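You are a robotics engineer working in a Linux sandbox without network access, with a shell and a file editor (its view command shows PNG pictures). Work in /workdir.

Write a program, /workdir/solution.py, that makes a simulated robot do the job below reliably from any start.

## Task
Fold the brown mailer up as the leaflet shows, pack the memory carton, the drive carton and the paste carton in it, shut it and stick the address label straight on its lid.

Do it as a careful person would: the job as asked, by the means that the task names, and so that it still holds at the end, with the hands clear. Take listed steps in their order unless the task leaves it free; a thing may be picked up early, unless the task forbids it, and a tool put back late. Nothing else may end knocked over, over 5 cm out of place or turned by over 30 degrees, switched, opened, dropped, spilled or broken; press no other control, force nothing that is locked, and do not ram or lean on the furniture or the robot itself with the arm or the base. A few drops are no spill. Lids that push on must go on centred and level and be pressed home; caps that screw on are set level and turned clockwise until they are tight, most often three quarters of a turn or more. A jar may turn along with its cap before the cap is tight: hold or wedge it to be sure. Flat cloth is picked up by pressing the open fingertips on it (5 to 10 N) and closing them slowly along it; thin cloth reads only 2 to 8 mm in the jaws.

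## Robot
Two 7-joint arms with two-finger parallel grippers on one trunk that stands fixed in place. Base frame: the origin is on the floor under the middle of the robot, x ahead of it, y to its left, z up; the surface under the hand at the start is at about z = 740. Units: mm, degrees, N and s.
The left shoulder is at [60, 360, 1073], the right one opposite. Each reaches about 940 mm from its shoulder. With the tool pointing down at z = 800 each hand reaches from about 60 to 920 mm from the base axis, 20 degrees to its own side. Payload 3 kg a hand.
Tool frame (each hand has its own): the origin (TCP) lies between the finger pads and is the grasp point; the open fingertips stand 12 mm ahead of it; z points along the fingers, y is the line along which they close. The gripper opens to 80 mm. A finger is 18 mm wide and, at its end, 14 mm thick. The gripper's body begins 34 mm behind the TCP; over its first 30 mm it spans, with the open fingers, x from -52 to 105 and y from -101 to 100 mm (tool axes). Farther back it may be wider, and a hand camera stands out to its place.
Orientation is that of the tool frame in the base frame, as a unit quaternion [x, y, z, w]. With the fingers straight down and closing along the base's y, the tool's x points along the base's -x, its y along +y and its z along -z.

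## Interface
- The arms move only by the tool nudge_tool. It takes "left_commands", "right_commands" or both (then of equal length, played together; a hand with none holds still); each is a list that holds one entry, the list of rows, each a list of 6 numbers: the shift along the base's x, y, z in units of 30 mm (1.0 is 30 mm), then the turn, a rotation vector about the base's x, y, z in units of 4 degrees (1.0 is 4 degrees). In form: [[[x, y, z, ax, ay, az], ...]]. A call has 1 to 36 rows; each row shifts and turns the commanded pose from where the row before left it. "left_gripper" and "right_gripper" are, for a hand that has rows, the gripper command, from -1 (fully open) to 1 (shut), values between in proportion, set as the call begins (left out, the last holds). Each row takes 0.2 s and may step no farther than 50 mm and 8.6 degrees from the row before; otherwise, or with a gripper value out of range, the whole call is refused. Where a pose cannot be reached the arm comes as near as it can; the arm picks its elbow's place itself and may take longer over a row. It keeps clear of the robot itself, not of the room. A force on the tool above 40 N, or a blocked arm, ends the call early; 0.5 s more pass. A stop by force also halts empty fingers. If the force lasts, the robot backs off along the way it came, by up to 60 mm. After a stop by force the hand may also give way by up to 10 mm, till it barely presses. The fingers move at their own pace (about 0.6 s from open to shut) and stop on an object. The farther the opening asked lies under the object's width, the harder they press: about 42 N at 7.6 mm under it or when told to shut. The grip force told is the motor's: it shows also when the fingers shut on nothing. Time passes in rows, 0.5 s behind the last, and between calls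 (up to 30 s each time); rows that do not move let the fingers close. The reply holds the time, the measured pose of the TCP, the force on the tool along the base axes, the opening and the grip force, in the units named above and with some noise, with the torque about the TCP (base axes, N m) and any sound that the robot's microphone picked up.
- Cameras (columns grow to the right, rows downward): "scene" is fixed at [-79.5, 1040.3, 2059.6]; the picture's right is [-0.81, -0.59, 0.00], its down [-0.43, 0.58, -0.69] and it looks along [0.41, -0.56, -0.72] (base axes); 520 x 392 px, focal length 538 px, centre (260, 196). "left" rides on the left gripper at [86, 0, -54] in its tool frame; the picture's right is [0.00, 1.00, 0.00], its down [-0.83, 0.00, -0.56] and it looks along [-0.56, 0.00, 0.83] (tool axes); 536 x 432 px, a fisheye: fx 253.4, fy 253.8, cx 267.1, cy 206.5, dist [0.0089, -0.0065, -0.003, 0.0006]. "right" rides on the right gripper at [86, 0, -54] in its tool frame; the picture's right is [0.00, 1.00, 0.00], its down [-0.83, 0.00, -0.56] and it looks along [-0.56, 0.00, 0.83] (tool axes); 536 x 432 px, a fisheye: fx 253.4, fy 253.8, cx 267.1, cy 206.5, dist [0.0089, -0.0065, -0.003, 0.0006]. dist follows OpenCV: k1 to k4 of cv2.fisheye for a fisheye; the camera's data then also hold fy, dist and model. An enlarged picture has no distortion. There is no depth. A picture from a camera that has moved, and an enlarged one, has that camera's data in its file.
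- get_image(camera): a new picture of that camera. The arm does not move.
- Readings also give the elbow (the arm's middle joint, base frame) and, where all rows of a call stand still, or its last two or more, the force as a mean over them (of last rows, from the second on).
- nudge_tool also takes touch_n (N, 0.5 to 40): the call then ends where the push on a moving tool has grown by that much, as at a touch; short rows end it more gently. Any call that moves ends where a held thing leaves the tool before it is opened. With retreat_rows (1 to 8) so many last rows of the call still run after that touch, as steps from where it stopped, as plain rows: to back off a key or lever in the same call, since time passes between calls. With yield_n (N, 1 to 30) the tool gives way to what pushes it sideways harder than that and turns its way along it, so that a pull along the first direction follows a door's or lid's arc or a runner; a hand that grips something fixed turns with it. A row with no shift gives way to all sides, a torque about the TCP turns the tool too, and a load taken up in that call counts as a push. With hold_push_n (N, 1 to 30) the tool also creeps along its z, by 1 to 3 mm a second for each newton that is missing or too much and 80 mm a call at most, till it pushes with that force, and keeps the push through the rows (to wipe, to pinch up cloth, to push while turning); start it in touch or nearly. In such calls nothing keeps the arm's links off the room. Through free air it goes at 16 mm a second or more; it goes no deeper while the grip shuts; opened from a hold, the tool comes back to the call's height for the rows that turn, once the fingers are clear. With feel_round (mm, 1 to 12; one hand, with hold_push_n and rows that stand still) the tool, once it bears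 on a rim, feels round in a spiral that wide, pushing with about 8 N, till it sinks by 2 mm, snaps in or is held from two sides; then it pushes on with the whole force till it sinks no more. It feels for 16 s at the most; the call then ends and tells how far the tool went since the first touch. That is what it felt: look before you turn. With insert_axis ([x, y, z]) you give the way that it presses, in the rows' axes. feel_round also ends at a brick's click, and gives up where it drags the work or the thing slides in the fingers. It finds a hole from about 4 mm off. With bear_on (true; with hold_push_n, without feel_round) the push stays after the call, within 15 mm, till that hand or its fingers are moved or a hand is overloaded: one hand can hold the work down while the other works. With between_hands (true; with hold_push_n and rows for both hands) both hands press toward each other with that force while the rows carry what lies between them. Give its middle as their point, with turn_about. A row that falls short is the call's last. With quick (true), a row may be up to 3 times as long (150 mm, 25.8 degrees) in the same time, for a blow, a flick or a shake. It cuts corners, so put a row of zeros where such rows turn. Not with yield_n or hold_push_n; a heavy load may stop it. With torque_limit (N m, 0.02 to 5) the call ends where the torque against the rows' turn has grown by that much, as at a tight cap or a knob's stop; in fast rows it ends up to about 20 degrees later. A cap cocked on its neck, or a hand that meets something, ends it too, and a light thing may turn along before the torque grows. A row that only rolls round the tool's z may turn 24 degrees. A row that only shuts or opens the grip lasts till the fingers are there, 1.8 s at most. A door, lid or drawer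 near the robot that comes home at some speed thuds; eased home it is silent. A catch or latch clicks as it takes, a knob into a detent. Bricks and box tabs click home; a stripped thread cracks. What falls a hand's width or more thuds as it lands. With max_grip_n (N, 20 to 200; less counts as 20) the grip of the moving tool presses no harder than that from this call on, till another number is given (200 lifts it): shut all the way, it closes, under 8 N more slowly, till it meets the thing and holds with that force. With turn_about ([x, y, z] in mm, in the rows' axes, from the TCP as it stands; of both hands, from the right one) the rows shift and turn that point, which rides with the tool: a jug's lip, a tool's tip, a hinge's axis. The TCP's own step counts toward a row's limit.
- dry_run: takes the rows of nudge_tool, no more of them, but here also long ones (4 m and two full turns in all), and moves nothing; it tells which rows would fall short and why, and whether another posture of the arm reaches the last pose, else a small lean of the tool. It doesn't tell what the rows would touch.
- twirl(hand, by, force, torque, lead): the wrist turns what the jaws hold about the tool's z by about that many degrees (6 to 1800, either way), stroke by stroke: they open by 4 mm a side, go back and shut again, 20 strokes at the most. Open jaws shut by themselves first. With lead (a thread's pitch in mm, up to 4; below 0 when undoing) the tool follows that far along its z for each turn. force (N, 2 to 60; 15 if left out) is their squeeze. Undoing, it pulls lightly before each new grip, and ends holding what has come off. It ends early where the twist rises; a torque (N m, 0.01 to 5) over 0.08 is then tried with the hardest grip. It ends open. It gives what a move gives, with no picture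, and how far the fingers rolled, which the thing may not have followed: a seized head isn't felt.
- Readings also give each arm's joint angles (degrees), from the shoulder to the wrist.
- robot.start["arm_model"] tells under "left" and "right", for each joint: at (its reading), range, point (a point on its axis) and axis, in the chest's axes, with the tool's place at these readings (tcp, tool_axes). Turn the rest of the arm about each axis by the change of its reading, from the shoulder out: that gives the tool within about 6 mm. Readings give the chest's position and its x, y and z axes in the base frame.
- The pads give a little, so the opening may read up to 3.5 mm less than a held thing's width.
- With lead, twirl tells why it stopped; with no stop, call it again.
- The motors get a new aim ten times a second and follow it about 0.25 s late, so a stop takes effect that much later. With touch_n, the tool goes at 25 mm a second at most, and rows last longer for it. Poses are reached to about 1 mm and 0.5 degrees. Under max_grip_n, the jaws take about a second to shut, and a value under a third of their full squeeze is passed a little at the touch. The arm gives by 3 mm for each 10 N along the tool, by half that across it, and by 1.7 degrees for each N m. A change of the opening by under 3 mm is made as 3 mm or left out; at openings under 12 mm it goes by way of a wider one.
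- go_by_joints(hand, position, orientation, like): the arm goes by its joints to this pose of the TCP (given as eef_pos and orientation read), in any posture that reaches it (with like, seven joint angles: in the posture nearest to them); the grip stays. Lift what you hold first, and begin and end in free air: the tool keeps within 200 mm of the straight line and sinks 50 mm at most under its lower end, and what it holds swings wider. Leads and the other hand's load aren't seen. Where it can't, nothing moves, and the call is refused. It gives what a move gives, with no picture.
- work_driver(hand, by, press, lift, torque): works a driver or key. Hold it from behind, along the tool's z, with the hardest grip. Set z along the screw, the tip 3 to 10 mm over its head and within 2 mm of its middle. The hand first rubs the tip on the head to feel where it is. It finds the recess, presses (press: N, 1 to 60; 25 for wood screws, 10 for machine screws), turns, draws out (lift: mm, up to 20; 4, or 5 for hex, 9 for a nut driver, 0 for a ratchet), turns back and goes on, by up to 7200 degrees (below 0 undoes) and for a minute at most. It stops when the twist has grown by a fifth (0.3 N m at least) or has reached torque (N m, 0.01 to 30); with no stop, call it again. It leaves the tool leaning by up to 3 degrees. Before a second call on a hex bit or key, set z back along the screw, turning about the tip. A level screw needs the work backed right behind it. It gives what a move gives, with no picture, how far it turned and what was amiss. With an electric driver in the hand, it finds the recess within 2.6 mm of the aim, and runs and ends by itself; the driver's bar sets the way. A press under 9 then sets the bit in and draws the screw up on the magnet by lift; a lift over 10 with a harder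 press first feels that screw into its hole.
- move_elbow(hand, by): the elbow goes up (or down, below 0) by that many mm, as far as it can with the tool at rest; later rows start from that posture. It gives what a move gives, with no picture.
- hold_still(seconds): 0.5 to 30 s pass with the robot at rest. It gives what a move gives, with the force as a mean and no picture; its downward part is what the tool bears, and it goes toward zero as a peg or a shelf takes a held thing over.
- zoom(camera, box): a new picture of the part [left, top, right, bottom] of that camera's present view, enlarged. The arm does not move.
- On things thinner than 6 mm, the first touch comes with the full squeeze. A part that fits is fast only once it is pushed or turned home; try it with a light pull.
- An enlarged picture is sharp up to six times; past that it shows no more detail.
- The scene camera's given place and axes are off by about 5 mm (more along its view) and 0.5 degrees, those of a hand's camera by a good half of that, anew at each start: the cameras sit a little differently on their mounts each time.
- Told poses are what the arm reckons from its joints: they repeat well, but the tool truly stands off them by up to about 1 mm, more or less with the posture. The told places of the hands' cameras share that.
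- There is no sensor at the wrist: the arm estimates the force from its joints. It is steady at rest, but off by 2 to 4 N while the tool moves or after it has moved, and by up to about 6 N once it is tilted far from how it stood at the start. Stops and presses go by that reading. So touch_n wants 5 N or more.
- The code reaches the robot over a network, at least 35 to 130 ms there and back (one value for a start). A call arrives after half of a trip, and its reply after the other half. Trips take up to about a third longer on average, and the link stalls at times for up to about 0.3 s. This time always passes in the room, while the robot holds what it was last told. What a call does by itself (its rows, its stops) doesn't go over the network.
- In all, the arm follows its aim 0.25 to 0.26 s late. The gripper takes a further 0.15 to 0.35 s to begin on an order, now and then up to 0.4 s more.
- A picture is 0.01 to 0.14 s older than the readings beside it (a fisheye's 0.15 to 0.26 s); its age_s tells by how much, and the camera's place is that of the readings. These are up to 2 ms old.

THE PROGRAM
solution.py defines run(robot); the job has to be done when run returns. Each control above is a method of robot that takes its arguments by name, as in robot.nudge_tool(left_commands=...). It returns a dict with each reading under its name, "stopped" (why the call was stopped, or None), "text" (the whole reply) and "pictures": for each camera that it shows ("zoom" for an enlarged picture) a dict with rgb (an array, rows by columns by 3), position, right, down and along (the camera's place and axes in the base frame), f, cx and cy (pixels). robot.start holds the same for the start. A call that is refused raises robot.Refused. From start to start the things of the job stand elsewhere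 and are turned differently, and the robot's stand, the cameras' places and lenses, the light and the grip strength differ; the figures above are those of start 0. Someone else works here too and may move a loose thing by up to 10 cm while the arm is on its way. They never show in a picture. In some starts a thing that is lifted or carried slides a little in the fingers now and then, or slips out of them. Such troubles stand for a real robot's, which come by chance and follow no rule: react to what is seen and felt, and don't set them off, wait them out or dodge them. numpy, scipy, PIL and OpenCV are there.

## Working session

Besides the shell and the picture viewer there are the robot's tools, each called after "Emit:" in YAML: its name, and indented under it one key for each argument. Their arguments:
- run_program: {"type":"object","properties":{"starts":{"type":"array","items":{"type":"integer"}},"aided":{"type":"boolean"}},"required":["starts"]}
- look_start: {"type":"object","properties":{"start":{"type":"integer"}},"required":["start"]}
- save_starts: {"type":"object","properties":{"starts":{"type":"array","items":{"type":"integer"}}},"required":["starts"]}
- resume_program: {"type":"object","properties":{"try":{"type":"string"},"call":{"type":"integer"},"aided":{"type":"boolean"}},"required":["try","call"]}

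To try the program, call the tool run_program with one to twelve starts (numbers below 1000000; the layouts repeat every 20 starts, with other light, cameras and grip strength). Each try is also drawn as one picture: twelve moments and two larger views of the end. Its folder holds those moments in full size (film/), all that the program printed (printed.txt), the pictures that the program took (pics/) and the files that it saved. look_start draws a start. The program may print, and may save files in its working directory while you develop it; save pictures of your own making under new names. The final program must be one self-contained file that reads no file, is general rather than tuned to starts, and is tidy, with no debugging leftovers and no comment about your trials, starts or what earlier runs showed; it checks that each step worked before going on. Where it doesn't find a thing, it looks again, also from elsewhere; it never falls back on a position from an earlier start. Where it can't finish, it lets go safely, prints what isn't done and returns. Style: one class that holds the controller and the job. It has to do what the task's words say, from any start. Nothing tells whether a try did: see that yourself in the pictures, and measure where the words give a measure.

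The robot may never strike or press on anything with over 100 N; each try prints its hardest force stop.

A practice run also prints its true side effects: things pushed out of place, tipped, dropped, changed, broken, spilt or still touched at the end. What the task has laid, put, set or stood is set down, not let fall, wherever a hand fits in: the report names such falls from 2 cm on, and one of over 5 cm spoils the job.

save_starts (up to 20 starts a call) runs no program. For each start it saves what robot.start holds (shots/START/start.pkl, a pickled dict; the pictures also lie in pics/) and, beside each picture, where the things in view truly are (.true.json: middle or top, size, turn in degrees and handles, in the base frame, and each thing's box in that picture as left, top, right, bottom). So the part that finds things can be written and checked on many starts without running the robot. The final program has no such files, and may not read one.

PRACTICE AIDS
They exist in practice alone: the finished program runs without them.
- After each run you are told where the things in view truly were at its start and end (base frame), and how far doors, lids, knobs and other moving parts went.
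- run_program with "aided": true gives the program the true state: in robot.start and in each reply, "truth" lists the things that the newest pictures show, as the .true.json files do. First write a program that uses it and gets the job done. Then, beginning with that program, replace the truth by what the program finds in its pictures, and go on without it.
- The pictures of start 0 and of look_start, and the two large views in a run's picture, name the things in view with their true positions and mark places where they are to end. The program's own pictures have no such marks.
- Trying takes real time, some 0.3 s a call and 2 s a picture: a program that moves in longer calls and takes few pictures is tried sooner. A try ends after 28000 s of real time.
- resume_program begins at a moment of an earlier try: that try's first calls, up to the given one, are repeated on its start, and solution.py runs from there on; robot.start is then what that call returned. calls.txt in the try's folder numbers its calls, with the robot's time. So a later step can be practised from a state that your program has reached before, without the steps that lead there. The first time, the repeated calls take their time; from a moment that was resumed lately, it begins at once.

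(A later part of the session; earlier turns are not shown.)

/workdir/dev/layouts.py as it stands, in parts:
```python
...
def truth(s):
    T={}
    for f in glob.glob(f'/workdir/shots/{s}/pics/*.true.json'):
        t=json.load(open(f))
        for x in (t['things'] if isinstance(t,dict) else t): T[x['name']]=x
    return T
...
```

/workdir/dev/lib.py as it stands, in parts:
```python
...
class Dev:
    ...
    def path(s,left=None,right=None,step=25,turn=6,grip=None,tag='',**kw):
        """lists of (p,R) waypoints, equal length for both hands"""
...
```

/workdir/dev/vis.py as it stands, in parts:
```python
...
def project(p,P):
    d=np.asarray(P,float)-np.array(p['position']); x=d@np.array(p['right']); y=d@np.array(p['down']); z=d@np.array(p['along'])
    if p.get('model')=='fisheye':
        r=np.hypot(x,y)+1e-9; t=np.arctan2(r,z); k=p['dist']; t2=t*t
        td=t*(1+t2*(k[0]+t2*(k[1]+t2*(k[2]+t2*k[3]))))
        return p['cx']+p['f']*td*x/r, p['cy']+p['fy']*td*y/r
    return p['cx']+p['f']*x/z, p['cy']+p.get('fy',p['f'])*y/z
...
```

```bash
cd /workdir; for f in e30 e31 e32 e33 e34; do echo "#### $f"; cat dev/$f.py; done; cat dev/mk.sh; cat dev/mont.py; cat dev/vis.py; cat dev/layouts.py
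```

```text
#### e30
def run(robot):
    d=Dev(robot); d.flat()
    raise_front(d,-1)
    unpin(d); grab_front(d,-1,86); move_blank(d,-1,V(480,75,740),0)
    front_ear(d,1); release(d,Rr); away(d,Rr,-1)
    grab_front(d,1,86); front_ear(d,-1); release(d,L); away(d,L,1)
    put_pin(d,Rr,pin(d,Rr,100,-58,10,-1,over=10))
    edge_lift(d,L,back_ear(d,1),150,dwell=3)
    unpin(d); away(d,Rr,-1)
    put_pin(d,L,pin(d,L,135,58,10,1,over=10))
    edge_lift(d,Rr,back_ear(d,-1),150,dwell=3)
    edge_lift(d,Rr,wing_flap(d,-1),105,dwell=2)
    lift_back(d); regrip_lid(d)
    lift_side(d,1); print('CALL',d.n); straddle(d,1); palm(d,1)
    W=L; d.p(W,[d.cmd[W]]*3,grip={W:40}); d.shift(W,V(0,0,70),tag='up'); d.pic(W,'a'); d.log('look')
#### e31
def run(robot):
    d=Dev(robot); d.O=V(481.3,74.5,740); d.M=rot(Z,0.3); attach(d,Rr); d.wait(.5); news(d)
    if not seat(d,1):
        palm(d,1)
        if not seat(d,1): return
    leave_wall(d,1); d.pic(L,'a')
    d.mailer(); swap_lid(d); d.pic('scene','s')
    lift_side(d,-1); print('CALL',d.n); straddle(d,-1); news(d)
    if not seat(d,-1): palm(d,-1); seat(d,-1)
    leave_wall(d,-1)
    release(d,L,50,70); d.pic(Rr,'b'); d.log('end'); d.wait(5); d.log()
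#### e32
def label_pose(d,fwd,up,pitch,sg=-1):
    l=d.lab; a=np.radians(l['yaw']+90); f=V(np.cos(a),np.sin(a),0); t=np.radians(pitch); z=f*np.cos(t)-Z*np.sin(t)
    return V(*l['centre'])+f*(fwd-42.5)+Z*up-12*z,frame(z,sg*np.cross(Z,f))
def label_test(d):
    d.flat(); d.lab=l=d.T['address label']; c=V(*l['centre'])
    d.p(L,[(c+V(60,0,150),DOWN)],step=45); d.pic(L,'top'); d.pic(L,'topz',[168,60,368,260])
    p,R=label_pose(d,-60,70,42); j5=125 if l['yaw']+90<0 else -125
    d.upd(d.robot.go_by_joints(hand=L,position=list(p),orientation=list(Rot.from_matrix(R).as_quat()),like=[0,25,0,135,j5,30,-70 if j5>0 else -110])); d.n+=1; d.cmd[L]=d.pose(L); d.moved=(L,); d.log('flip'); print(d.r['left_joint angles'])
    d.p(L,[label_pose(d,-25,0,42)],grip={L:36},step=15,tag='before'); d.pic(L,'before'); d.scene_zoom(c,110,'sb')
    d.p(L,[label_pose(d,14,0,42)],step=8,tag='in'); d.pic(L,'in')
    d.p(L,[d.cmd[L]]*5,grip={L:0},tag='grip'); d.pic(L,'grip'); print(d.T['address label'])
    d.p(L,[label_pose(d,14,12,42)],step=4,tag='up12'); d.pic(L,'up12'); print(d.T['address label'])
    d.p(L,[label_pose(d,24,35,42)],step=4,tag='up35'); d.pic(L,'up35'); print(d.T['address label']); d.scene_zoom(c,110,'s35')
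    d.p(L,[label_pose(d,34,65,42)],step=5,tag='up65'); d.pic(L,'up65'); print(d.T['address label'])
    d.p(L,[label_pose(d,20,110,42)],step=8,tag='up110'); d.pic(L,'up110'); print(d.T['address label']); d.scene_zoom(c+Z*80,110,'s110')
def run(robot):
    d=Dev(robot)
    if robot.start['time']<1: return label_test(d)
    d.O=V(484,73,740); d.M=np.eye(3); d.wait(.5); news(d)
    for n,c,s,y in (('memory carton',(384,-212),(85,46,16),17),('drive carton',(577,-258),(98,40,16),14),('paste carton',(723,-181),(90,28,17),47)): d.T[n]=dict(centre=[*c,748],size=s,yaw=y)
    d.p(L,[(d.P(40,260,230),d.tool((0,1,0),45))],step=40,turn=8)
    d.p(Rr,[(d.P(-25,-100,130),d.cmd[Rr][1]),(d.P(-25,-260,130),d.cmd[Rr][1])],step=45); posture(d,Rr,(d.P(-25,-260,150),DOWN),[10,20,10,140,0,20,25])
    pack(d,'memory carton',43,6); pack(d,'drive carton',-46,-6); pack(d,'paste carton',-3)
    print('CALL',d.n); d.mailer(); take_corner(d); d.p(Rr,[(d.P(0,-260,150),d.tool((0,-1,0),45))],step=40,turn=8.5); fold_wing(d,-1); take_tuck(d); fold_wing(d,1); print('CALL',d.n); take_fork(d); d.pic('scene','fork'); print('CALL',d.n); close_lid(d); d.pic(L,'end')
#### e33
def run(robot):
    d=Dev(robot); d.O=V(483,73,740); d.M=np.eye(3); d.T['address label']=dict(centre=[685,341,815],yaw=-119); d.wait(.5); news(d)
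    take_fork(d)
    d.p(Rr,[(d.P(0,-230,170),d.tool((0,-1,0),60))],grip={Rr:80},step=40,turn=8.5)
    if not close_lid(d): d.pic(L,'end'); return
    print('CALL',d.n); d.mailer(); d.shift(L,Z*60)
    take_label(d); d.p(Rr,[(d.P(0,-130,130),d.tool((0,-1,0),45))],step=40,turn=8.5); print('CALL',d.n); stick_label(d)
#### e34
def run(robot):
    d=Dev(robot); d.O=V(475,73,740); d.M=np.eye(3); d.wait(.5); news(d)
    d.p(Rr,[(d.P(0,-330,200),d.tool((0,-1,0),45))],step=40,turn=8.5)
    stick_label(d)
#!/bin/bash
cd /workdir/dev; cat lib.py steps.py $1 > ../solution.py
import sys,glob,os
from PIL import Image, ImageDraw
# mont.py rundir cols scale names...
d=sys.argv[1]
if d=='last': d=sorted(glob.glob('/workdir/runs/*'))[-1]
elif not os.path.isdir(d): d=glob.glob(f'/workdir/runs/{d}*')[0]
cols=int(sys.argv[2]); sc=float(sys.argv[3])
fs=[]
for n in sys.argv[4:]: fs+=sorted(glob.glob(f'{d}/{n}.png'))
ims=[Image.open(f).convert('RGB') for f in fs]
w=int(max(i.size[0] for i in ims)*sc); h=int(max(i.size[1] for i in ims)*sc)
M=Image.new('RGB',(w*cols,h*((len(ims)+cols-1)//cols)))
for k,i in enumerate(ims):
    i=i.resize((int(i.size[0]*sc),int(i.size[1]*sc)),Image.LANCZOS); ImageDraw.Draw(i).text((3,3),os.path.basename(fs[k])[:-4],fill=(255,255,0))
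    M.paste(i,((k%cols)*w,(k//cols)*h))
M.save('/tmp/z.png'); print(d,len(ims))
import numpy as np, pickle, cv2
from PIL import Image
def project(p,P):
    d=np.asarray(P,float)-np.array(p['position']); x=d@np.array(p['right']); y=d@np.array(p['down']); z=d@np.array(p['along'])
    if p.get('model')=='fisheye':
        r=np.hypot(x,y)+1e-9; t=np.arctan2(r,z); k=p['dist']; t2=t*t
        td=t*(1+t2*(k[0]+t2*(k[1]+t2*(k[2]+t2*k[3]))))
        return p['cx']+p['f']*td*x/r, p['cy']+p['fy']*td*y/r
    return p['cx']+p['f']*x/z, p['cy']+p.get('fy',p['f'])*y/z
def ortho(p,O,A,B,ra,rb,res):
    a=np.arange(ra[0],ra[1],res); b=np.arange(rb[0],rb[1],res)
    P=O+a[None,:,None]*A+b[:,None,None]*B
    u,v=project(p,P)
    return cv2.remap(np.asarray(p['rgb']).astype(np.uint8),(u-.5).astype(np.float32),(v-.5).astype(np.float32),cv2.INTER_LINEAR)
import json,glob,sys,numpy as np
from PIL import Image,ImageDraw
sys.path.insert(0,'/workdir/dev')
import geo,pickle
from vis import project
import cv2
def truth(s):
    T={}
    for f in glob.glob(f'/workdir/shots/{s}/pics/*.true.json'):
        t=json.load(open(f))
        for x in (t['things'] if isinstance(t,dict) else t): T[x['name']]=x
    return T
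def poly(x):
    a=np.radians(x['yaw']); w,h=x['size'][0]/2,x['size'][1]/2
    return [(x['centre'][0]+i*w*np.cos(a)-j*h*np.sin(a),x['centre'][1]+i*w*np.sin(a)+j*h*np.cos(a)) for i,j in((1,1),(1,-1),(-1,-1),(-1,1))]
if __name__=='__main__':
    sc=3.6; W,H=int(1150/sc),int(950/sc); M=Image.new('RGB',(W*5,H*4))
    for s in range(20):
        st=pickle.load(open(f'/workdir/shots/{s}/start.pkl','rb')); T=truth(s)
        ys,xs=np.meshgrid(620-np.arange(W)*sc,1100-np.arange(H)*sc); P=np.stack([xs,ys,np.full_like(xs,740)],-1)
        def warp(n):
            c=st['pictures'][n]; u,v=project(c,P); return cv2.remap(np.asarray(c['rgb']).astype(np.uint8),u.astype(np.float32),v.astype(np.float32),cv2.INTER_LINEAR)
        im=Image.fromarray(np.where((ys>0)[...,None],warp('left'),warp('right'))); d=ImageDraw.Draw(im)
        px=lambda p:[((620-y)/sc,(1100-x)/sc) for x,y in p]
        for n,c in (('label feeder','yellow'),('address label','white'),('memory carton','lime'),('drive carton','cyan'),('paste carton','red')):
            if n in T: d.polygon(px(poly(T[n])),outline=c)
        m=T['brown mailer']; R=geo.rot(geo.Z,m['yaw']+90)[:2,:2]
        for n,v in geo.PAN.items(): d.polygon(px([R@np.array(p)+m['centre'][:2] for p in v[3]]),outline='orange')
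        d.text((3,3),f"{s} ({m['centre'][0]:.0f},{m['centre'][1]:.0f}) {m['yaw']+90:.0f}",fill='red'); M.paste(im,((s%5)*W,(s//5)*H))
    M.save('/tmp/z.png')
```

```bash
cd /workdir; cat dev/geo.py; ls shots/0 shots/0/pics; python3 dev/layouts.py
```

```text
import numpy as np, pickle, cv2
from scipy.spatial.transform import Rotation as Rot
np.set_printoptions(precision=1, suppress=True, linewidth=200)
X,Y,Z=np.eye(3)
def V(*a): return np.array(a,float)
def rot(a,d): return Rot.from_rotvec(np.asarray(a,float)/np.linalg.norm(a)*np.radians(d)).as_matrix()
def mir(p): return [(u,-v) for u,v in p]
def rect(u0,u1,v0,v1): return [(u0,v0),(u1,v0),(u1,v1),(u0,v1)]
ear=[(60,95.5),(60,146),(63,148.5),(108,148.5),(122,124),(123.5,95.5)]
wing=[(128,87),(130,100),(138,115),(153,132),(174,147),(208,147),(228,87)]
# name: parent, hinge point, axis, polygon
PAN={'B':(None,None,None,rect(-56.5,56.5,-98,98)),
 'FW':('B',(-56.5,0),Y,rect(-125.5,-56.5,-95.5,95.5)),'BW':('B',(56.5,0),-Y,rect(56.5,124.5,-95.5,95.5)),
 'L':('BW',(124.5,0),-Y,rect(124.5,234,-87.5,87.5)),
 'T':('L',(234,0),-Y,[(234,-83),(278,-83),(291,-76),(296.5,-63),(296.5,63),(291,76),(278,83),(234,83)])}
for s,n in ((1,'L'),(-1,'R')):
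    m=(lambda p:p) if s>0 else mir
    PAN[n+'BE']=('BW',(0,s*95.2),s*X,m(ear)); PAN[n+'FE']=('FW',(0,s*95.2),s*X,m([(-u,v) for u,v in ear]))
    PAN[n+'LW']=('L',(0,s*87),s*X,m(wing))
    PAN[n+'OW']=('B',(0,s*98),s*X,m(rect(-58.5,58.5,98,166.3))); PAN[n+'WT']=(n+'OW',(0,s*166.3),s*X,m(rect(-58.5,58.5,166.3,173.1)))
    PAN[n+'IW']=(n+'WT',(0,s*173.1),s*X,m([(-54,173.1),(54,173.1),(51,240.5),(-51,240.5)]))
def sample(poly,step=7):
    p=np.array(poly,float); out=[]
    for a,b in zip(p,np.roll(p,-1,0)):
        n=max(1,int(np.linalg.norm(b-a)/3.5)); out+=[a+(b-a)*k/n for k in range(n)]
    lo,hi=p.min(0),p.max(0)
    for u in np.arange(lo[0]+3,hi[0],step):
        for v in np.arange(lo[1]+3,hi[1],step):
            if cv2.pointPolygonTest(p.astype(np.float32),(float(u),float(v)),False)>0: out.append((u,v))
    return np.column_stack([np.array(out),np.full(len(out),1.35)])
PTS={n:sample(v[3]) for n,v in PAN.items()}
def fk(A):
    T={}
    for n,(par,h,ax,_) in PAN.items():
        if par is None: T[n]=(np.eye(3),np.zeros(3)); continue
        R=rot(ax,A.get(n,0)); c=V(*h,1.35); Rp,tp=T[par]; T[n]=(Rp@R,Rp@(c-R@c)+tp)
    return T
def cloud(A): T=fk(A); return {n:PTS[n]@T[n][0].T+T[n][1] for n in PAN}
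def box(p,c,h,r=0):
    q=np.abs(p-c)-(np.array(h)-r); return np.linalg.norm(np.maximum(q,0),axis=1)+np.minimum(q.max(1),0)-r
def caps(p,a,b,r):
    a,b=V(*a),V(*b); t=np.clip((p-a)@(b-a)/((b-a)@(b-a)),0,1); return np.linalg.norm(p-a-t[:,None]*(b-a),axis=1)-r
def parts(p,g):
    out={}
    for s,n in ((1,'f+'),(-1,'f-')):
        th=14+12*np.clip((12-p[:,2])/46,0,1); q=np.column_stack([np.abs(p[:,0])-9,np.abs(s*p[:,1]-g/2-th/2)-th/2,np.abs(p[:,2]+11)-23])
        out[n]=np.linalg.norm(np.maximum(q,0),axis=1)+np.minimum(q.max(1),0)
    out['body']=box(p,V(0,0,-67),(31.5,101,33),8); out['block']=box(p,V(-41,0,-65),(11,18,23))
    out['cam']=np.minimum(box(p,V(90,0,-54),(16,14,18),3),caps(p,(31,0,-98),(88,0,-58),6))
    r=np.hypot(p[:,0],p[:,1]); out['wrist']=np.minimum(np.maximum(r-47,np.abs(p[:,2]+180)-80),box(p,V(0,0,-118),(32,90,18),10))
    return out
def corners(g):
    c=[(x,s*y,12) for x in(-9,9) for s in(1,-1) for y in(g/2,g/2+14)]
    b=[(x,y,z) for x in(-29,29) for y in(-98,98) for z in(-36,-98)]
    return {'f':np.array(c),'body':np.array(b,float),'cam':np.array([(x,y,z) for x in(75,105) for y in(-14,14) for z in(-36,-72)],float),'block':np.array([(-52,y,z) for y in(-18,18) for z in(-42,-88)],float)}
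def clear(pose,g,C,skip=()):
    """sorted list of (clearance, part, panel)"""
    p,R=pose; names=list(C); allp=np.vstack([C[n] for n in names]); idx=np.cumsum([0]+[len(C[n]) for n in names])
    S=parts((allp-p)@R,g); out=[]
    for k,dv in S.items():
        m=np.minimum.reduceat(dv,idx[:-1])
        out+=[(float(x)-1.35,k,n) for x,n in zip(m,names) if (k,n) not in skip]
    for k,c in corners(g).items():
        if (k,'table') not in skip: out.append((float((c@R.T+p)[:,2].min()),k,'table'))
    return sorted(out)
def show(c,n=4): return ' '.join(f'{k}/{p}:{x:.0f}' for x,k,p in c[:n])
def frame(z,x):
    z=np.asarray(z,float)/np.linalg.norm(z); x=np.asarray(x,float)-z*np.dot(x,z); x/=np.linalg.norm(x); return np.column_stack([x,np.cross(z,x),z])
class Fake:
    M=np.eye(3); O=np.zeros(3)
    def P(s,u,v,z): return V(u,v,z)
    def tool(s,xdir,tilt=0):
        x=V(*xdir); x/=np.linalg.norm(x); return frame(-Z*np.cos(np.radians(tilt))-x*np.sin(np.radians(tilt)),x)
AM=pickle.load(open('/workdir/shots/14/start.pkl','rb'))['arm_model']
def arm_fk(h,q):
    m=AM[h]; R=np.eye(3); t=np.zeros(3); ax=[]; pt=[]
    for a,c,q0,qi in zip(m['axis'],m['point'],m['at'],q):
        a=V(*a); c=V(*c); ax.append(R@a); pt.append(R@c+t+V(0,0,1073)); Q=rot(a,qi-q0); t=R@(c-Q@c)+t; R=R@Q
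    return R@V(*m['tcp'])+t+V(0,0,1073),R@np.array(m['tool_axes']).T,np.array(ax),np.array(pt)
def ik(h,pose,q,it=40,centre=0.0):
    lim=np.array(AM[h]['range']); q=np.array(q,float); mid=lim.mean(1); half=(lim[:,1]-lim[:,0])/2
    for _ in range(it):
        p,R,ax,pt=arm_fk(h,q); e=np.r_[(pose[0]-p)/300,Rot.from_matrix(pose[1]@R.T).as_rotvec()]
        J=np.vstack([np.cross(ax,p-pt).T/300,ax.T]); Ji=J.T@np.linalg.inv(J@J.T+1e-3*np.eye(6))
        x=(q-mid)/half; dq=Ji@e*min(1,.3/max(np.linalg.norm(e),1e-9))-centre*(np.eye(7)-Ji@J)@(x**7)
        q=np.clip(q+np.degrees(dq),lim[:,0],lim[:,1])
        if np.linalg.norm(e)<1e-3 and not centre: break
    return q,np.linalg.norm(e)*300
def ik1(h,pose,q,j1,it=60):
    """IK with the first joint fixed"""
    lim=np.array(AM[h]['range']); q=np.array(q,float); q0=q[0]
    for k in range(it):
        q[0]=q0+(j1-q0)*min(1,(k+1)/20)
        p,R,ax,pt=arm_fk(h,q); e=np.r_[(pose[0]-p)/300,Rot.from_matrix(pose[1]@R.T).as_rotvec()]
        J=np.vstack([np.cross(ax,p-pt).T/300,ax.T])[:,1:]
        q[1:]=np.clip(q[1:]+np.degrees(J.T@np.linalg.solve(J@J.T+1e-3*np.eye(6),e)*min(1,.3/max(np.linalg.norm(e),1e-9))),lim[1:,0],lim[1:,1])
    return q,np.linalg.norm(e)*300
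def seg(a,b,n=12): return a+np.linspace(0,1,n)[:,None]*(b-a)
def arm_caps(h,q):
    p,R,ax,pt=arm_fk(h,q); w=pt[4]; a5=ax[4]*np.sign(ax[4]@(w-pt[3])); n=ax[5]*(-1 if h=='left' else 1); z=R[:,2]
    return {'fore':(seg(pt[3],w-230*a5),60),'plate':(seg(w+85*n,w-190*a5+70*n),40),'w5':(seg(w-10*n,w+80*n),52),'l6':(seg(w,p-207*z),46),'col':(seg(p-120*z,p-225*z),46),
            'hand':(seg(p-68*z-70*R[:,1],p-68*z+70*R[:,1]),34),'block':(seg(p-55*z-35*R[:,0],p-78*z-35*R[:,0]),18),'cam':(seg(p-54*z+90*R[:,0],p-95*z+30*R[:,0]),16),'l7':(seg(p-120*z+55*R[:,0],p-135*z+55*R[:,0]),30)}
def arm_gap(ql,qr):
    A,B=arm_caps('left',ql),arm_caps('right',qr)
    return sorted((float(np.linalg.norm(a[:,None]-b[None],axis=2).min()-ra-rb),i,j) for i,(a,ra) in A.items() for j,(b,rb) in B.items())
from scipy.spatial.transform import Slerp
def track(h,q,poses,n=12):
    q=np.array(q,float)
    for p1,R1 in poses:
        p0,R0,_,_=arm_fk(h,q); S=Slerp([0,1],Rot.from_matrix([R0,R1]))
        for t in np.linspace(0,1,n+1)[1:]: q,e=ik(h,(p0+t*(p1-p0),S(t).as_matrix()),q,it=8)
    return q
shots/0:
pics
start.pkl

shots/0/pics:
000_left.json
000_left.png
000_left.true.json
000_right.json
000_right.png
000_right.true.json
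000_scene.json
000_scene.png
000_scene.true.json
```

View /workdir/start0/pics/000_scene.png

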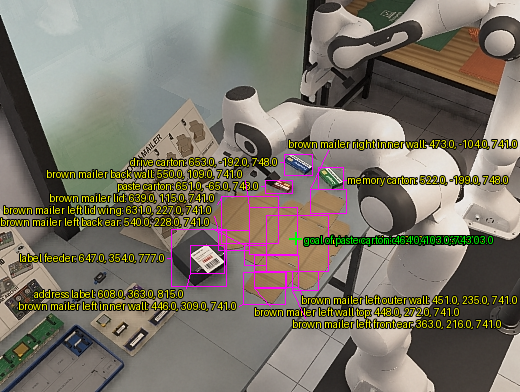

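View /tmp/z.png

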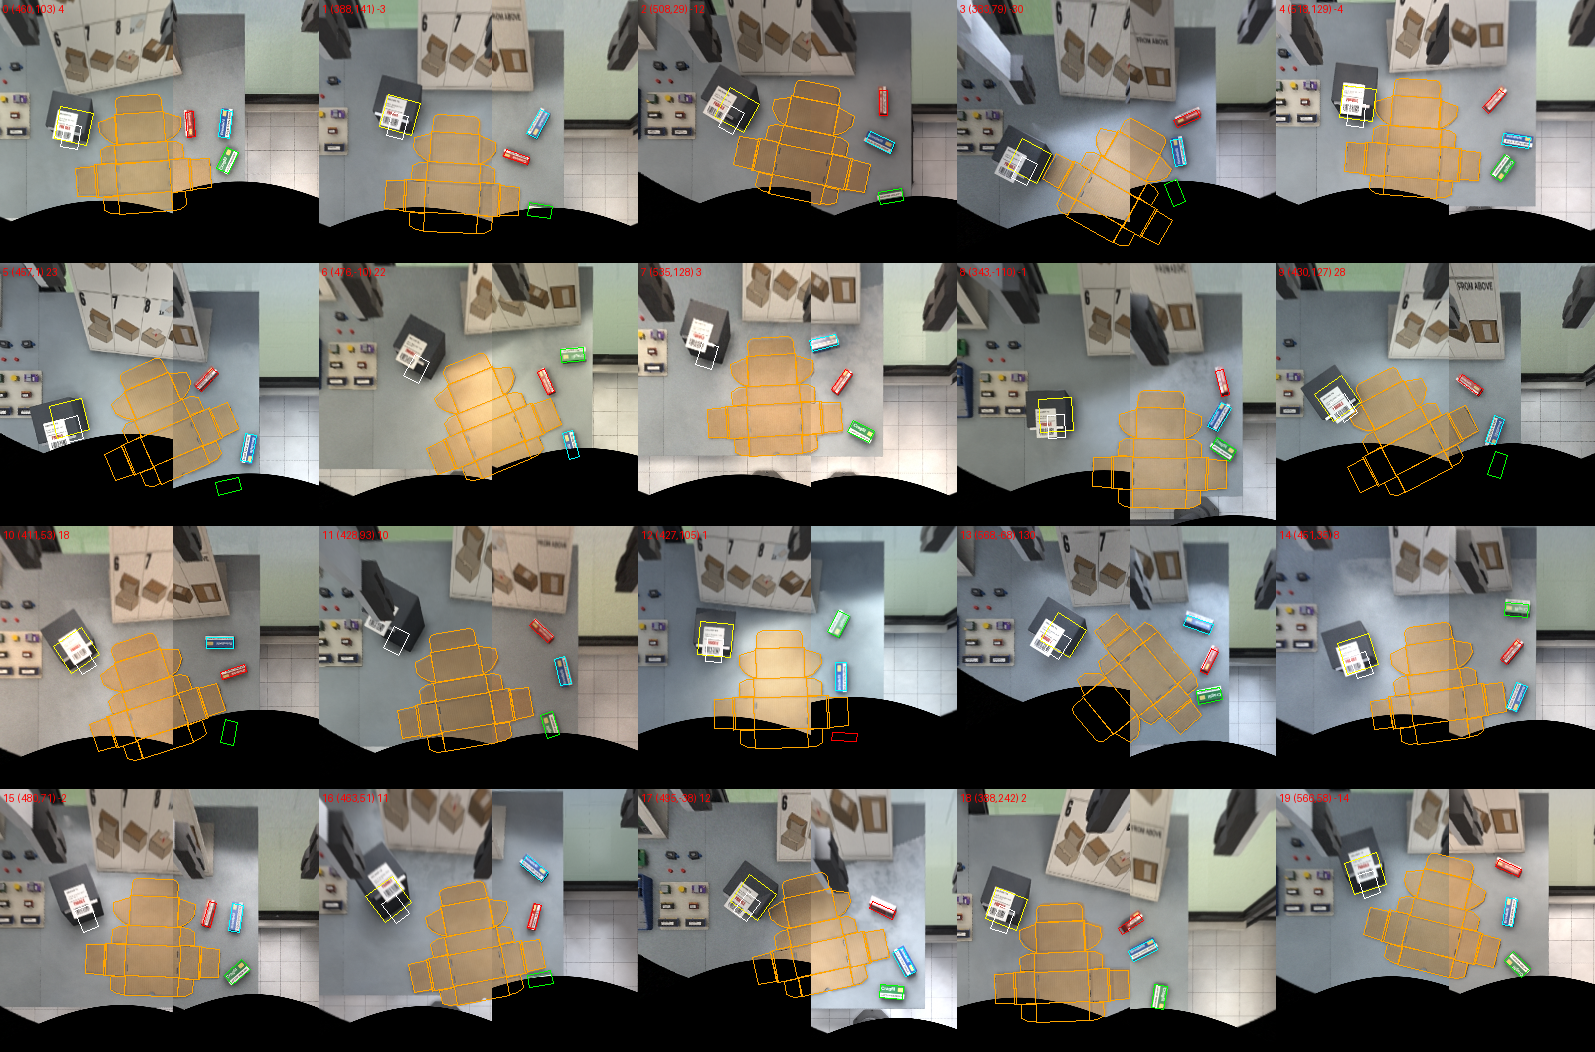

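```bash
cd /workdir; cat shots/0/pics/000_left.json; python3 - <<'E'
import json
t=json.load(open('shots/0/pics/000_scene.true.json'))
print(type(t))
for x in (t['things'] if isinstance(t,dict) else t): print(x)
if isinstance(t,dict): print({k:v for k,v in t.items() if k!='things'})
E
```

```text
{"position": [464.5, 254.2, 1127.1], "right": [-0.0018, 1.0, 0.0004], "down": [0.8268, 0.0013, 0.5625], "along": [0.5625, 0.0014, -0.8268], "f": 253.4, "cx": 267.1, "cy": 206.5, "fy": 253.8, "dist": [0.0089, -0.0065, -0.003, 0.0006], "model": "fisheye", "age_s": 0.23}<class 'dict'>
{'name': 'brown mailer', 'centre': [460.0, 103.0, 741.0], 'size': [196.0, 113.0, 3.0], 'yaw': -86.0, 'tilt': 0, 'foot_top_z': [740.0, 743.0], 'box': [266, 215, 328, 271]}
{'name': 'memory carton', 'centre': [522.0, -199.0, 748.0], 'size': [85.0, 46.0, 16.0], 'yaw': -25.0, 'tilt': 0, 'foot_top_z': [740.0, 756.0], 'box': [318, 167, 343, 189]}
{'name': 'brown mailer inside', 'top': [464.0, 103.0, 743.0], 'size': [152.0, 86.0], 'yaw': -86.0}
{'name': 'drive carton', 'centre': [653.0, -192.0, 748.0], 'size': [98.0, 40.0, 16.0], 'yaw': -8.0, 'tilt': 0, 'foot_top_z': [740.0, 756.0], 'box': [284, 154, 312, 175]}
{'name': 'paste carton', 'centre': [651.0, -65.0, 748.0], 'size': [90.0, 28.0, 17.0], 'yaw': -176.0, 'tilt': 0, 'foot_top_z': [740.0, 757.0], 'box': [265, 180, 292, 193]}
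{'name': 'address label', 'centre': [608.0, 363.0, 815.0], 'size': [60.0, 85.0, 0.0], 'yaw': -102.0, 'tilt': 0, 'foot_top_z': [814.0, 816.0], 'box': [190, 245, 224, 273]}
{'name': 'label feeder', 'centre': [647.0, 354.0, 777.0], 'size': [120.0, 118.0, 75.0], 'yaw': -102.0, 'tilt': 0, 'foot_top_z': [740.0, 815.0], 'box': [171, 229, 226, 286]}
{'name': 'brown mailer left back ear', 'centre': [540.0, 228.0, 741.0], 'handles': [[535.0, 247.0, 741.0]], 'moves': 'turns', 'axis': [1.0, 0.07, 0.0], 'pivot': [544.0, 203.0, 741.0], 'now': 0.0, 'shut_open': [90.0, 0.0], 'box': [244, 245, 266, 265]}
{'name': 'brown mailer left lid wing', 'centre': [631.0, 227.0, 741.0], 'handles': [[640.0, 253.0, 741.0]], 'moves': 'turns', 'axis': [1.0, 0.07, 0.0], 'pivot': [631.0, 201.0, 741.0], 'now': 0.0, 'shut_open': [90.0, 0.0], 'box': [218, 230, 249, 250]}
{'name': 'brown mailer left outer wall', 'centre': [451.0, 235.0, 741.0], 'moves': 'turns', 'axis': [1.0, 0.07, 0.0], 'pivot': [453.0, 201.0, 741.0], 'now': -0.0, 'shut_open': [90.0, 0.0], 'box': [254, 255, 298, 287]}
{'name': 'brown mailer left wall top', 'centre': [448.0, 272.0, 741.0], 'moves': 'turns', 'axis': [1.0, 0.07, 0.0], 'pivot': [448.0, 269.0, 741.0], 'now': 0.0, 'shut_open': [90.0, 0.0], 'box': [254, 271, 286, 288]}
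{'name': 'brown mailer left inner wall', 'centre': [446.0, 309.0, 741.0], 'handles': [[444.0, 334.0, 741.0]], 'moves': 'turns', 'axis': [1.0, 0.07, 0.0], 'pivot': [448.0, 275.0, 741.0], 'now': 0.0, 'shut_open': [90.0, 0.0], 'box': [243, 272, 285, 304]}
{'name': 'brown mailer back wall', 'centre': [550.0, 109.0, 741.0], 'moves': 'turns', 'axis': [0.07, -1.0, 0.0], 'pivot': [516.0, 106.0, 741.0], 'now': -0.0, 'shut_open': [90.0, 0.0], 'box': [249, 207, 297, 254]}
{'name': 'brown mailer right inner wall', 'centre': [473.0, -104.0, 741.0], 'handles': [[475.0, -129.0, 741.0]], 'moves': 'turns', 'axis': [-1.0, -0.07, 0.0], 'pivot': [471.0, -70.0, 741.0], 'now': 0.0, 'shut_open': [90.0, 0.0], 'box': [310, 189, 346, 213]}
{'name': 'brown mailer lid', 'centre': [639.0, 115.0, 741.0], 'moves': 'turns', 'axis': [0.07, -1.0, 0.0], 'pivot': [584.0, 111.0, 741.0], 'now': -0.0, 'shut_open': [90.0, 0.0], 'box': [221, 196, 278, 243]}
{'name': 'brown mailer left front ear', 'centre': [363.0, 216.0, 741.0], 'handles': [[365.0, 236.0, 741.0]], 'moves': 'turns', 'axis': [1.0, 0.07, 0.0], 'pivot': [362.0, 191.0, 741.0], 'now': -0.0, 'shut_open': [90.0, 0.0], 'box': [292, 271, 318, 290]}
{'time_s': 0.0}
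```

```bash
cd /workdir; python3 - <<'E'
import sys,pickle,numpy as np,cv2
sys.path.insert(0,'dev')
from PIL import Image,ImageDraw
from vis import project
M=Image.new('RGB',(400*5,260*4))
for s in range(20):
    st=pickle.load(open(f'shots/{s}/start.pkl','rb'))
    c=st['pictures']['right']
    im=Image.fromarray(np.asarray(c['rgb']).astype(np.uint8)).crop((60,0,360,195)).resize((400,260),Image.LANCZOS)
    ImageDraw.Draw(im).text((3,3),str(s),fill='red')
    M.paste(im,((s%5)*400,(s//5)*260))
M.save('/tmp/z.png')
E
ls runs/003*/
```

```text
calls.txt
film
film.png
g0.pkl
g0.png
g1.pkl
g1.png
g2.pkl
g2.png
g3.pkl
g3.png
g4.pkl
g4.png
g5.pkl
g5.png
leaf.pkl
leaf.png
leaf0.pkl
leaf0.png
leaf1.pkl
leaf1.png
leaf2.pkl
leaf2.png
leaf3.pkl
leaf3.png
leaf4.pkl
leaf4.png
pics
printed.txt
solution.py
top.pkl
top.png
top0.pkl
top0.png
top1.pkl
top1.png
top2.pkl
top2.png
top3.pkl
top3.png
top4.pkl
top4.png
```

View /tmp/z.png

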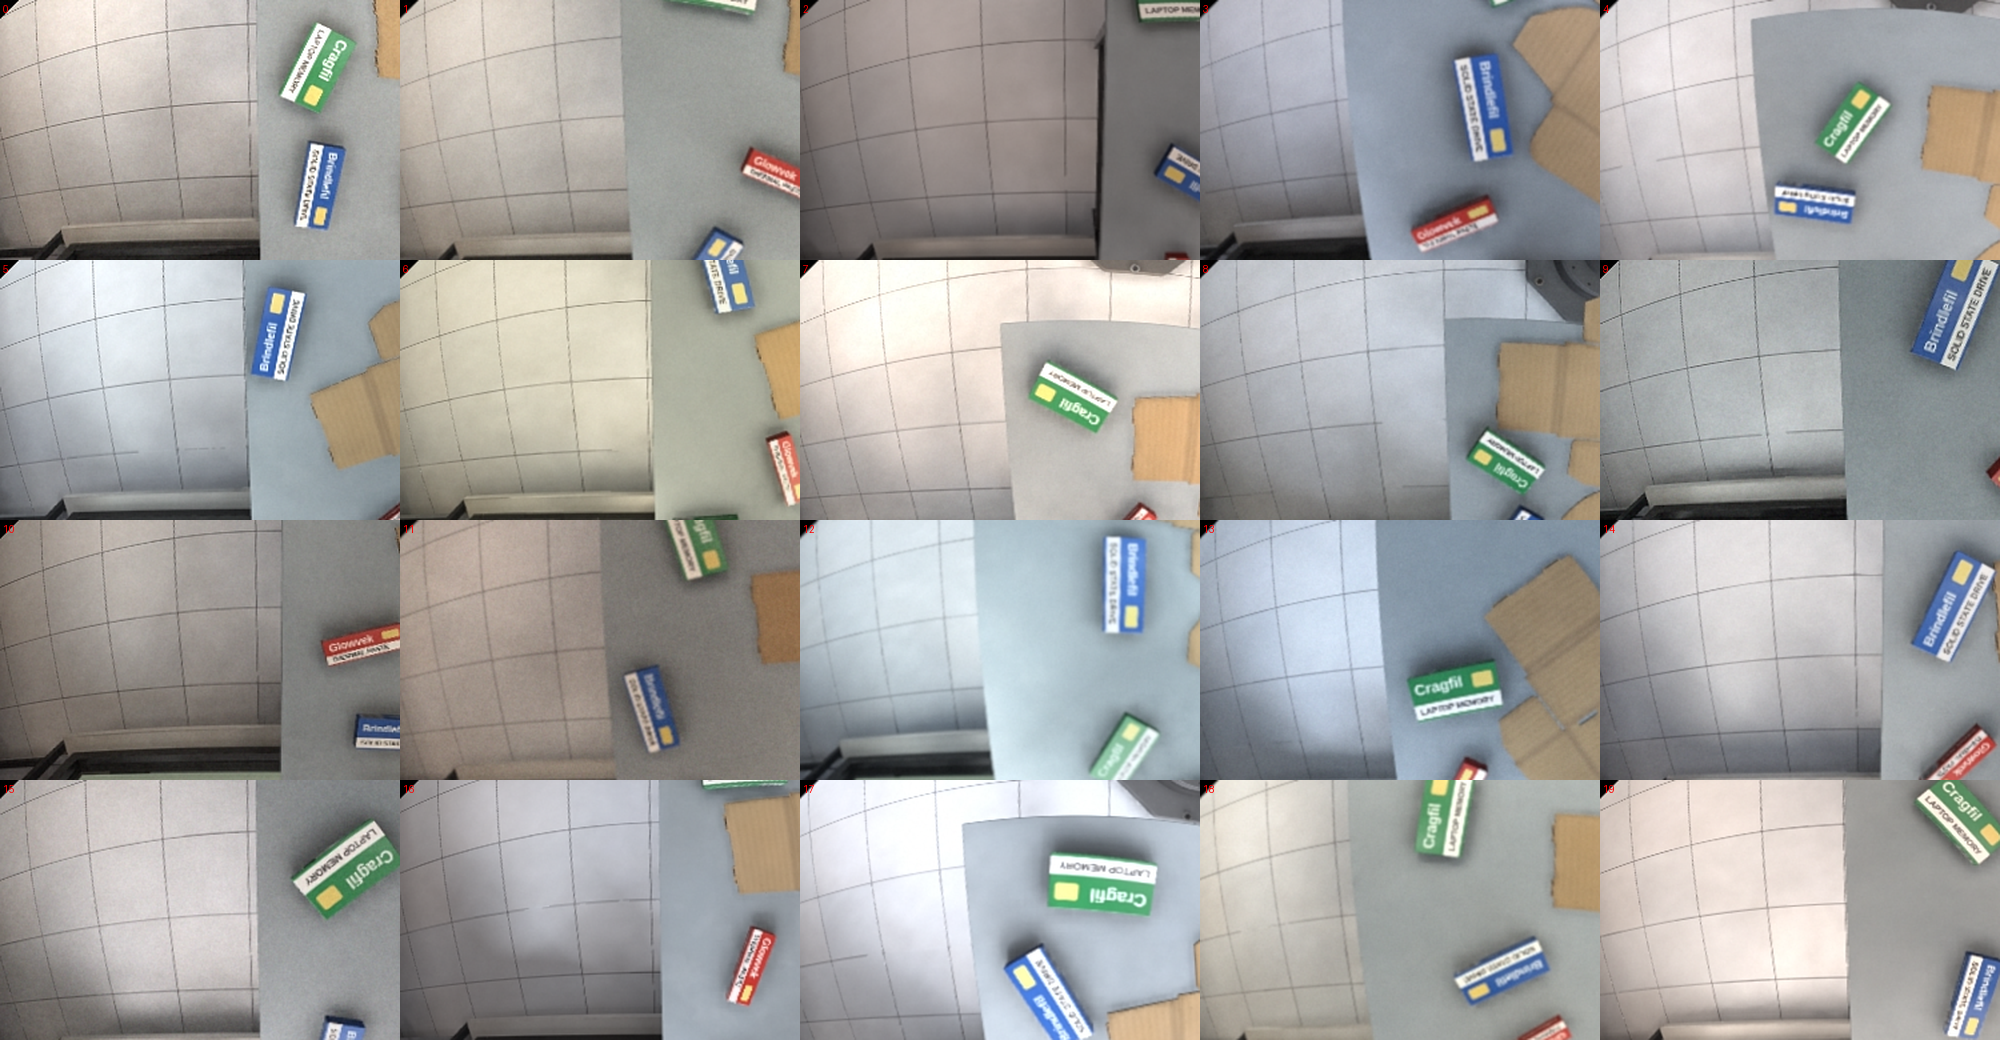

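```bash
cd /workdir; python3 - <<'E'
import sys,pickle,numpy as np,cv2
sys.path.insert(0,'dev')
from PIL import Image,ImageDraw
from vis import project
from layouts import truth
M=Image.new('RGB',(400*5,260*4))
for s in range(20):
    st=pickle.load(open(f'shots/{s}/start.pkl','rb')); m=truth(s)['brown mailer']['centre']
    c=st['pictures']['right']
    ys,xs=np.meshgrid(m[1]+100-np.arange(400)*1.3,m[0]+760-np.arange(260)*1.3); P=np.stack([xs,ys,np.full_like(xs,740)],-1)
    u,v=project(c,P); im=Image.fromarray(cv2.remap(np.asarray(c['rgb']).astype(np.uint8),u.astype(np.float32),v.astype(np.float32),cv2.INTER_CUBIC))
    ImageDraw.Draw(im).text((3,3),str(s),fill='red')
    M.paste(im,((s%5)*400,(s//5)*260))
M.save('/tmp/z.png')
E
```

```text
(no output)
```

View /tmp/z.png

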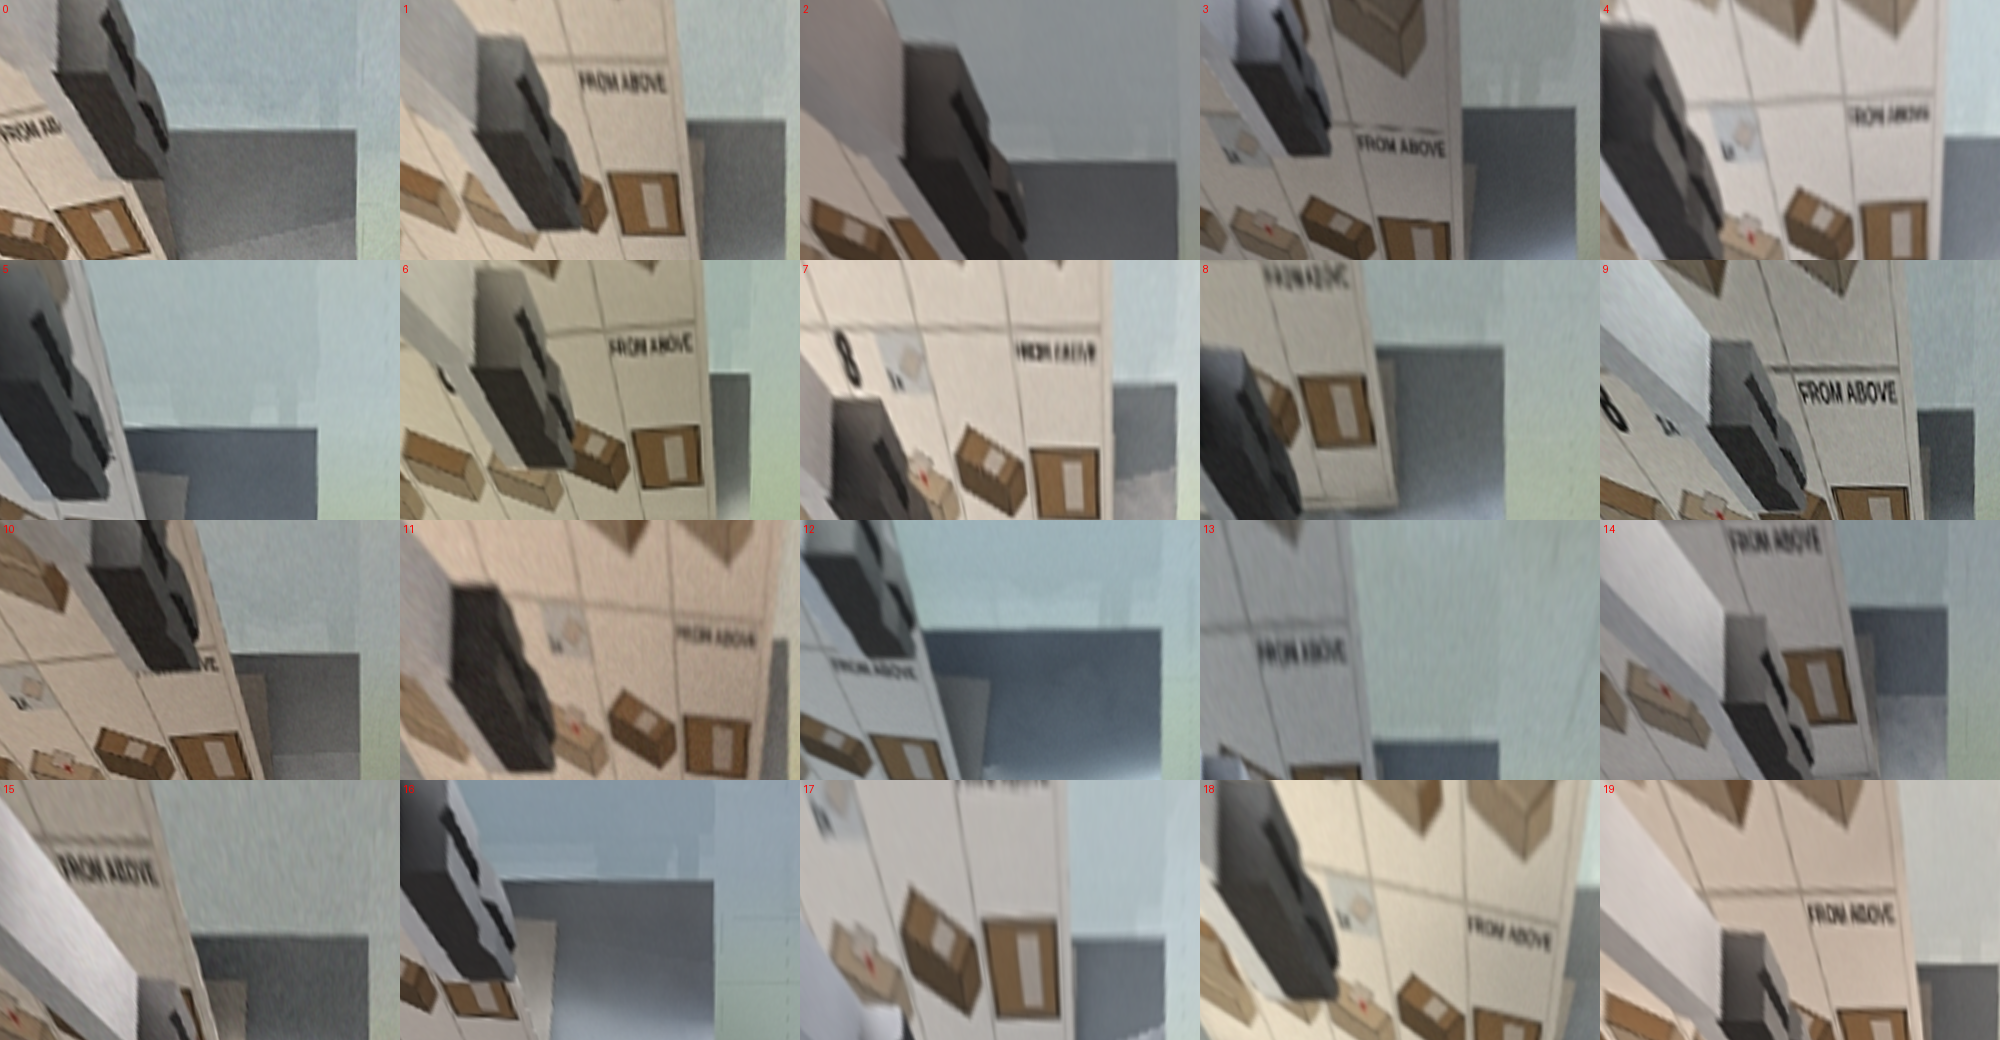

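View /workdir/runs/003_start14/leaf.png

```text
The path /workdir/runs/003_start14/leaf.png does not exist. Please provide a valid path.
```

```bash
cd /workdir; python3 dev/mont.py 003 3 1 'leaf*'; ls runs | tr '\n' ' '
```

```text
/workdir/runs/003_start5 6
002_start14 003_start5 004_start14 005_start14 006_start5 007_start5 008_start5 009_start5 010_start5 011_start11 012_start14 013_start14 014_start14 015_start14 016_start14 017_start14 018_start14 019_start14 020_start14 021_start14 022_start11 023_start11 024_start11 025_start11 026_start11 027_start11 028_start14 029_start14 030_start14 031_start14 032_start11 033_start11 034_start11 035_start11 036_start11 037_start11 038_start11 039_start14 040_start14 041_start14 042_start14 043_start14 044_start14 045_start14 046_start11 047_start14 048_start14 049_start14 050_start11 051_start11 052_start11 053_start11 054_start11 055_start11 056_start11 057_start11 058_start11 059_start11 060_start11 060_start31 060_start51 061_start11 062_start11 063_start11 064_start4 065_start11 066_start4 067_start11 068_start11 069_start11 070_start11 071_start11 
```

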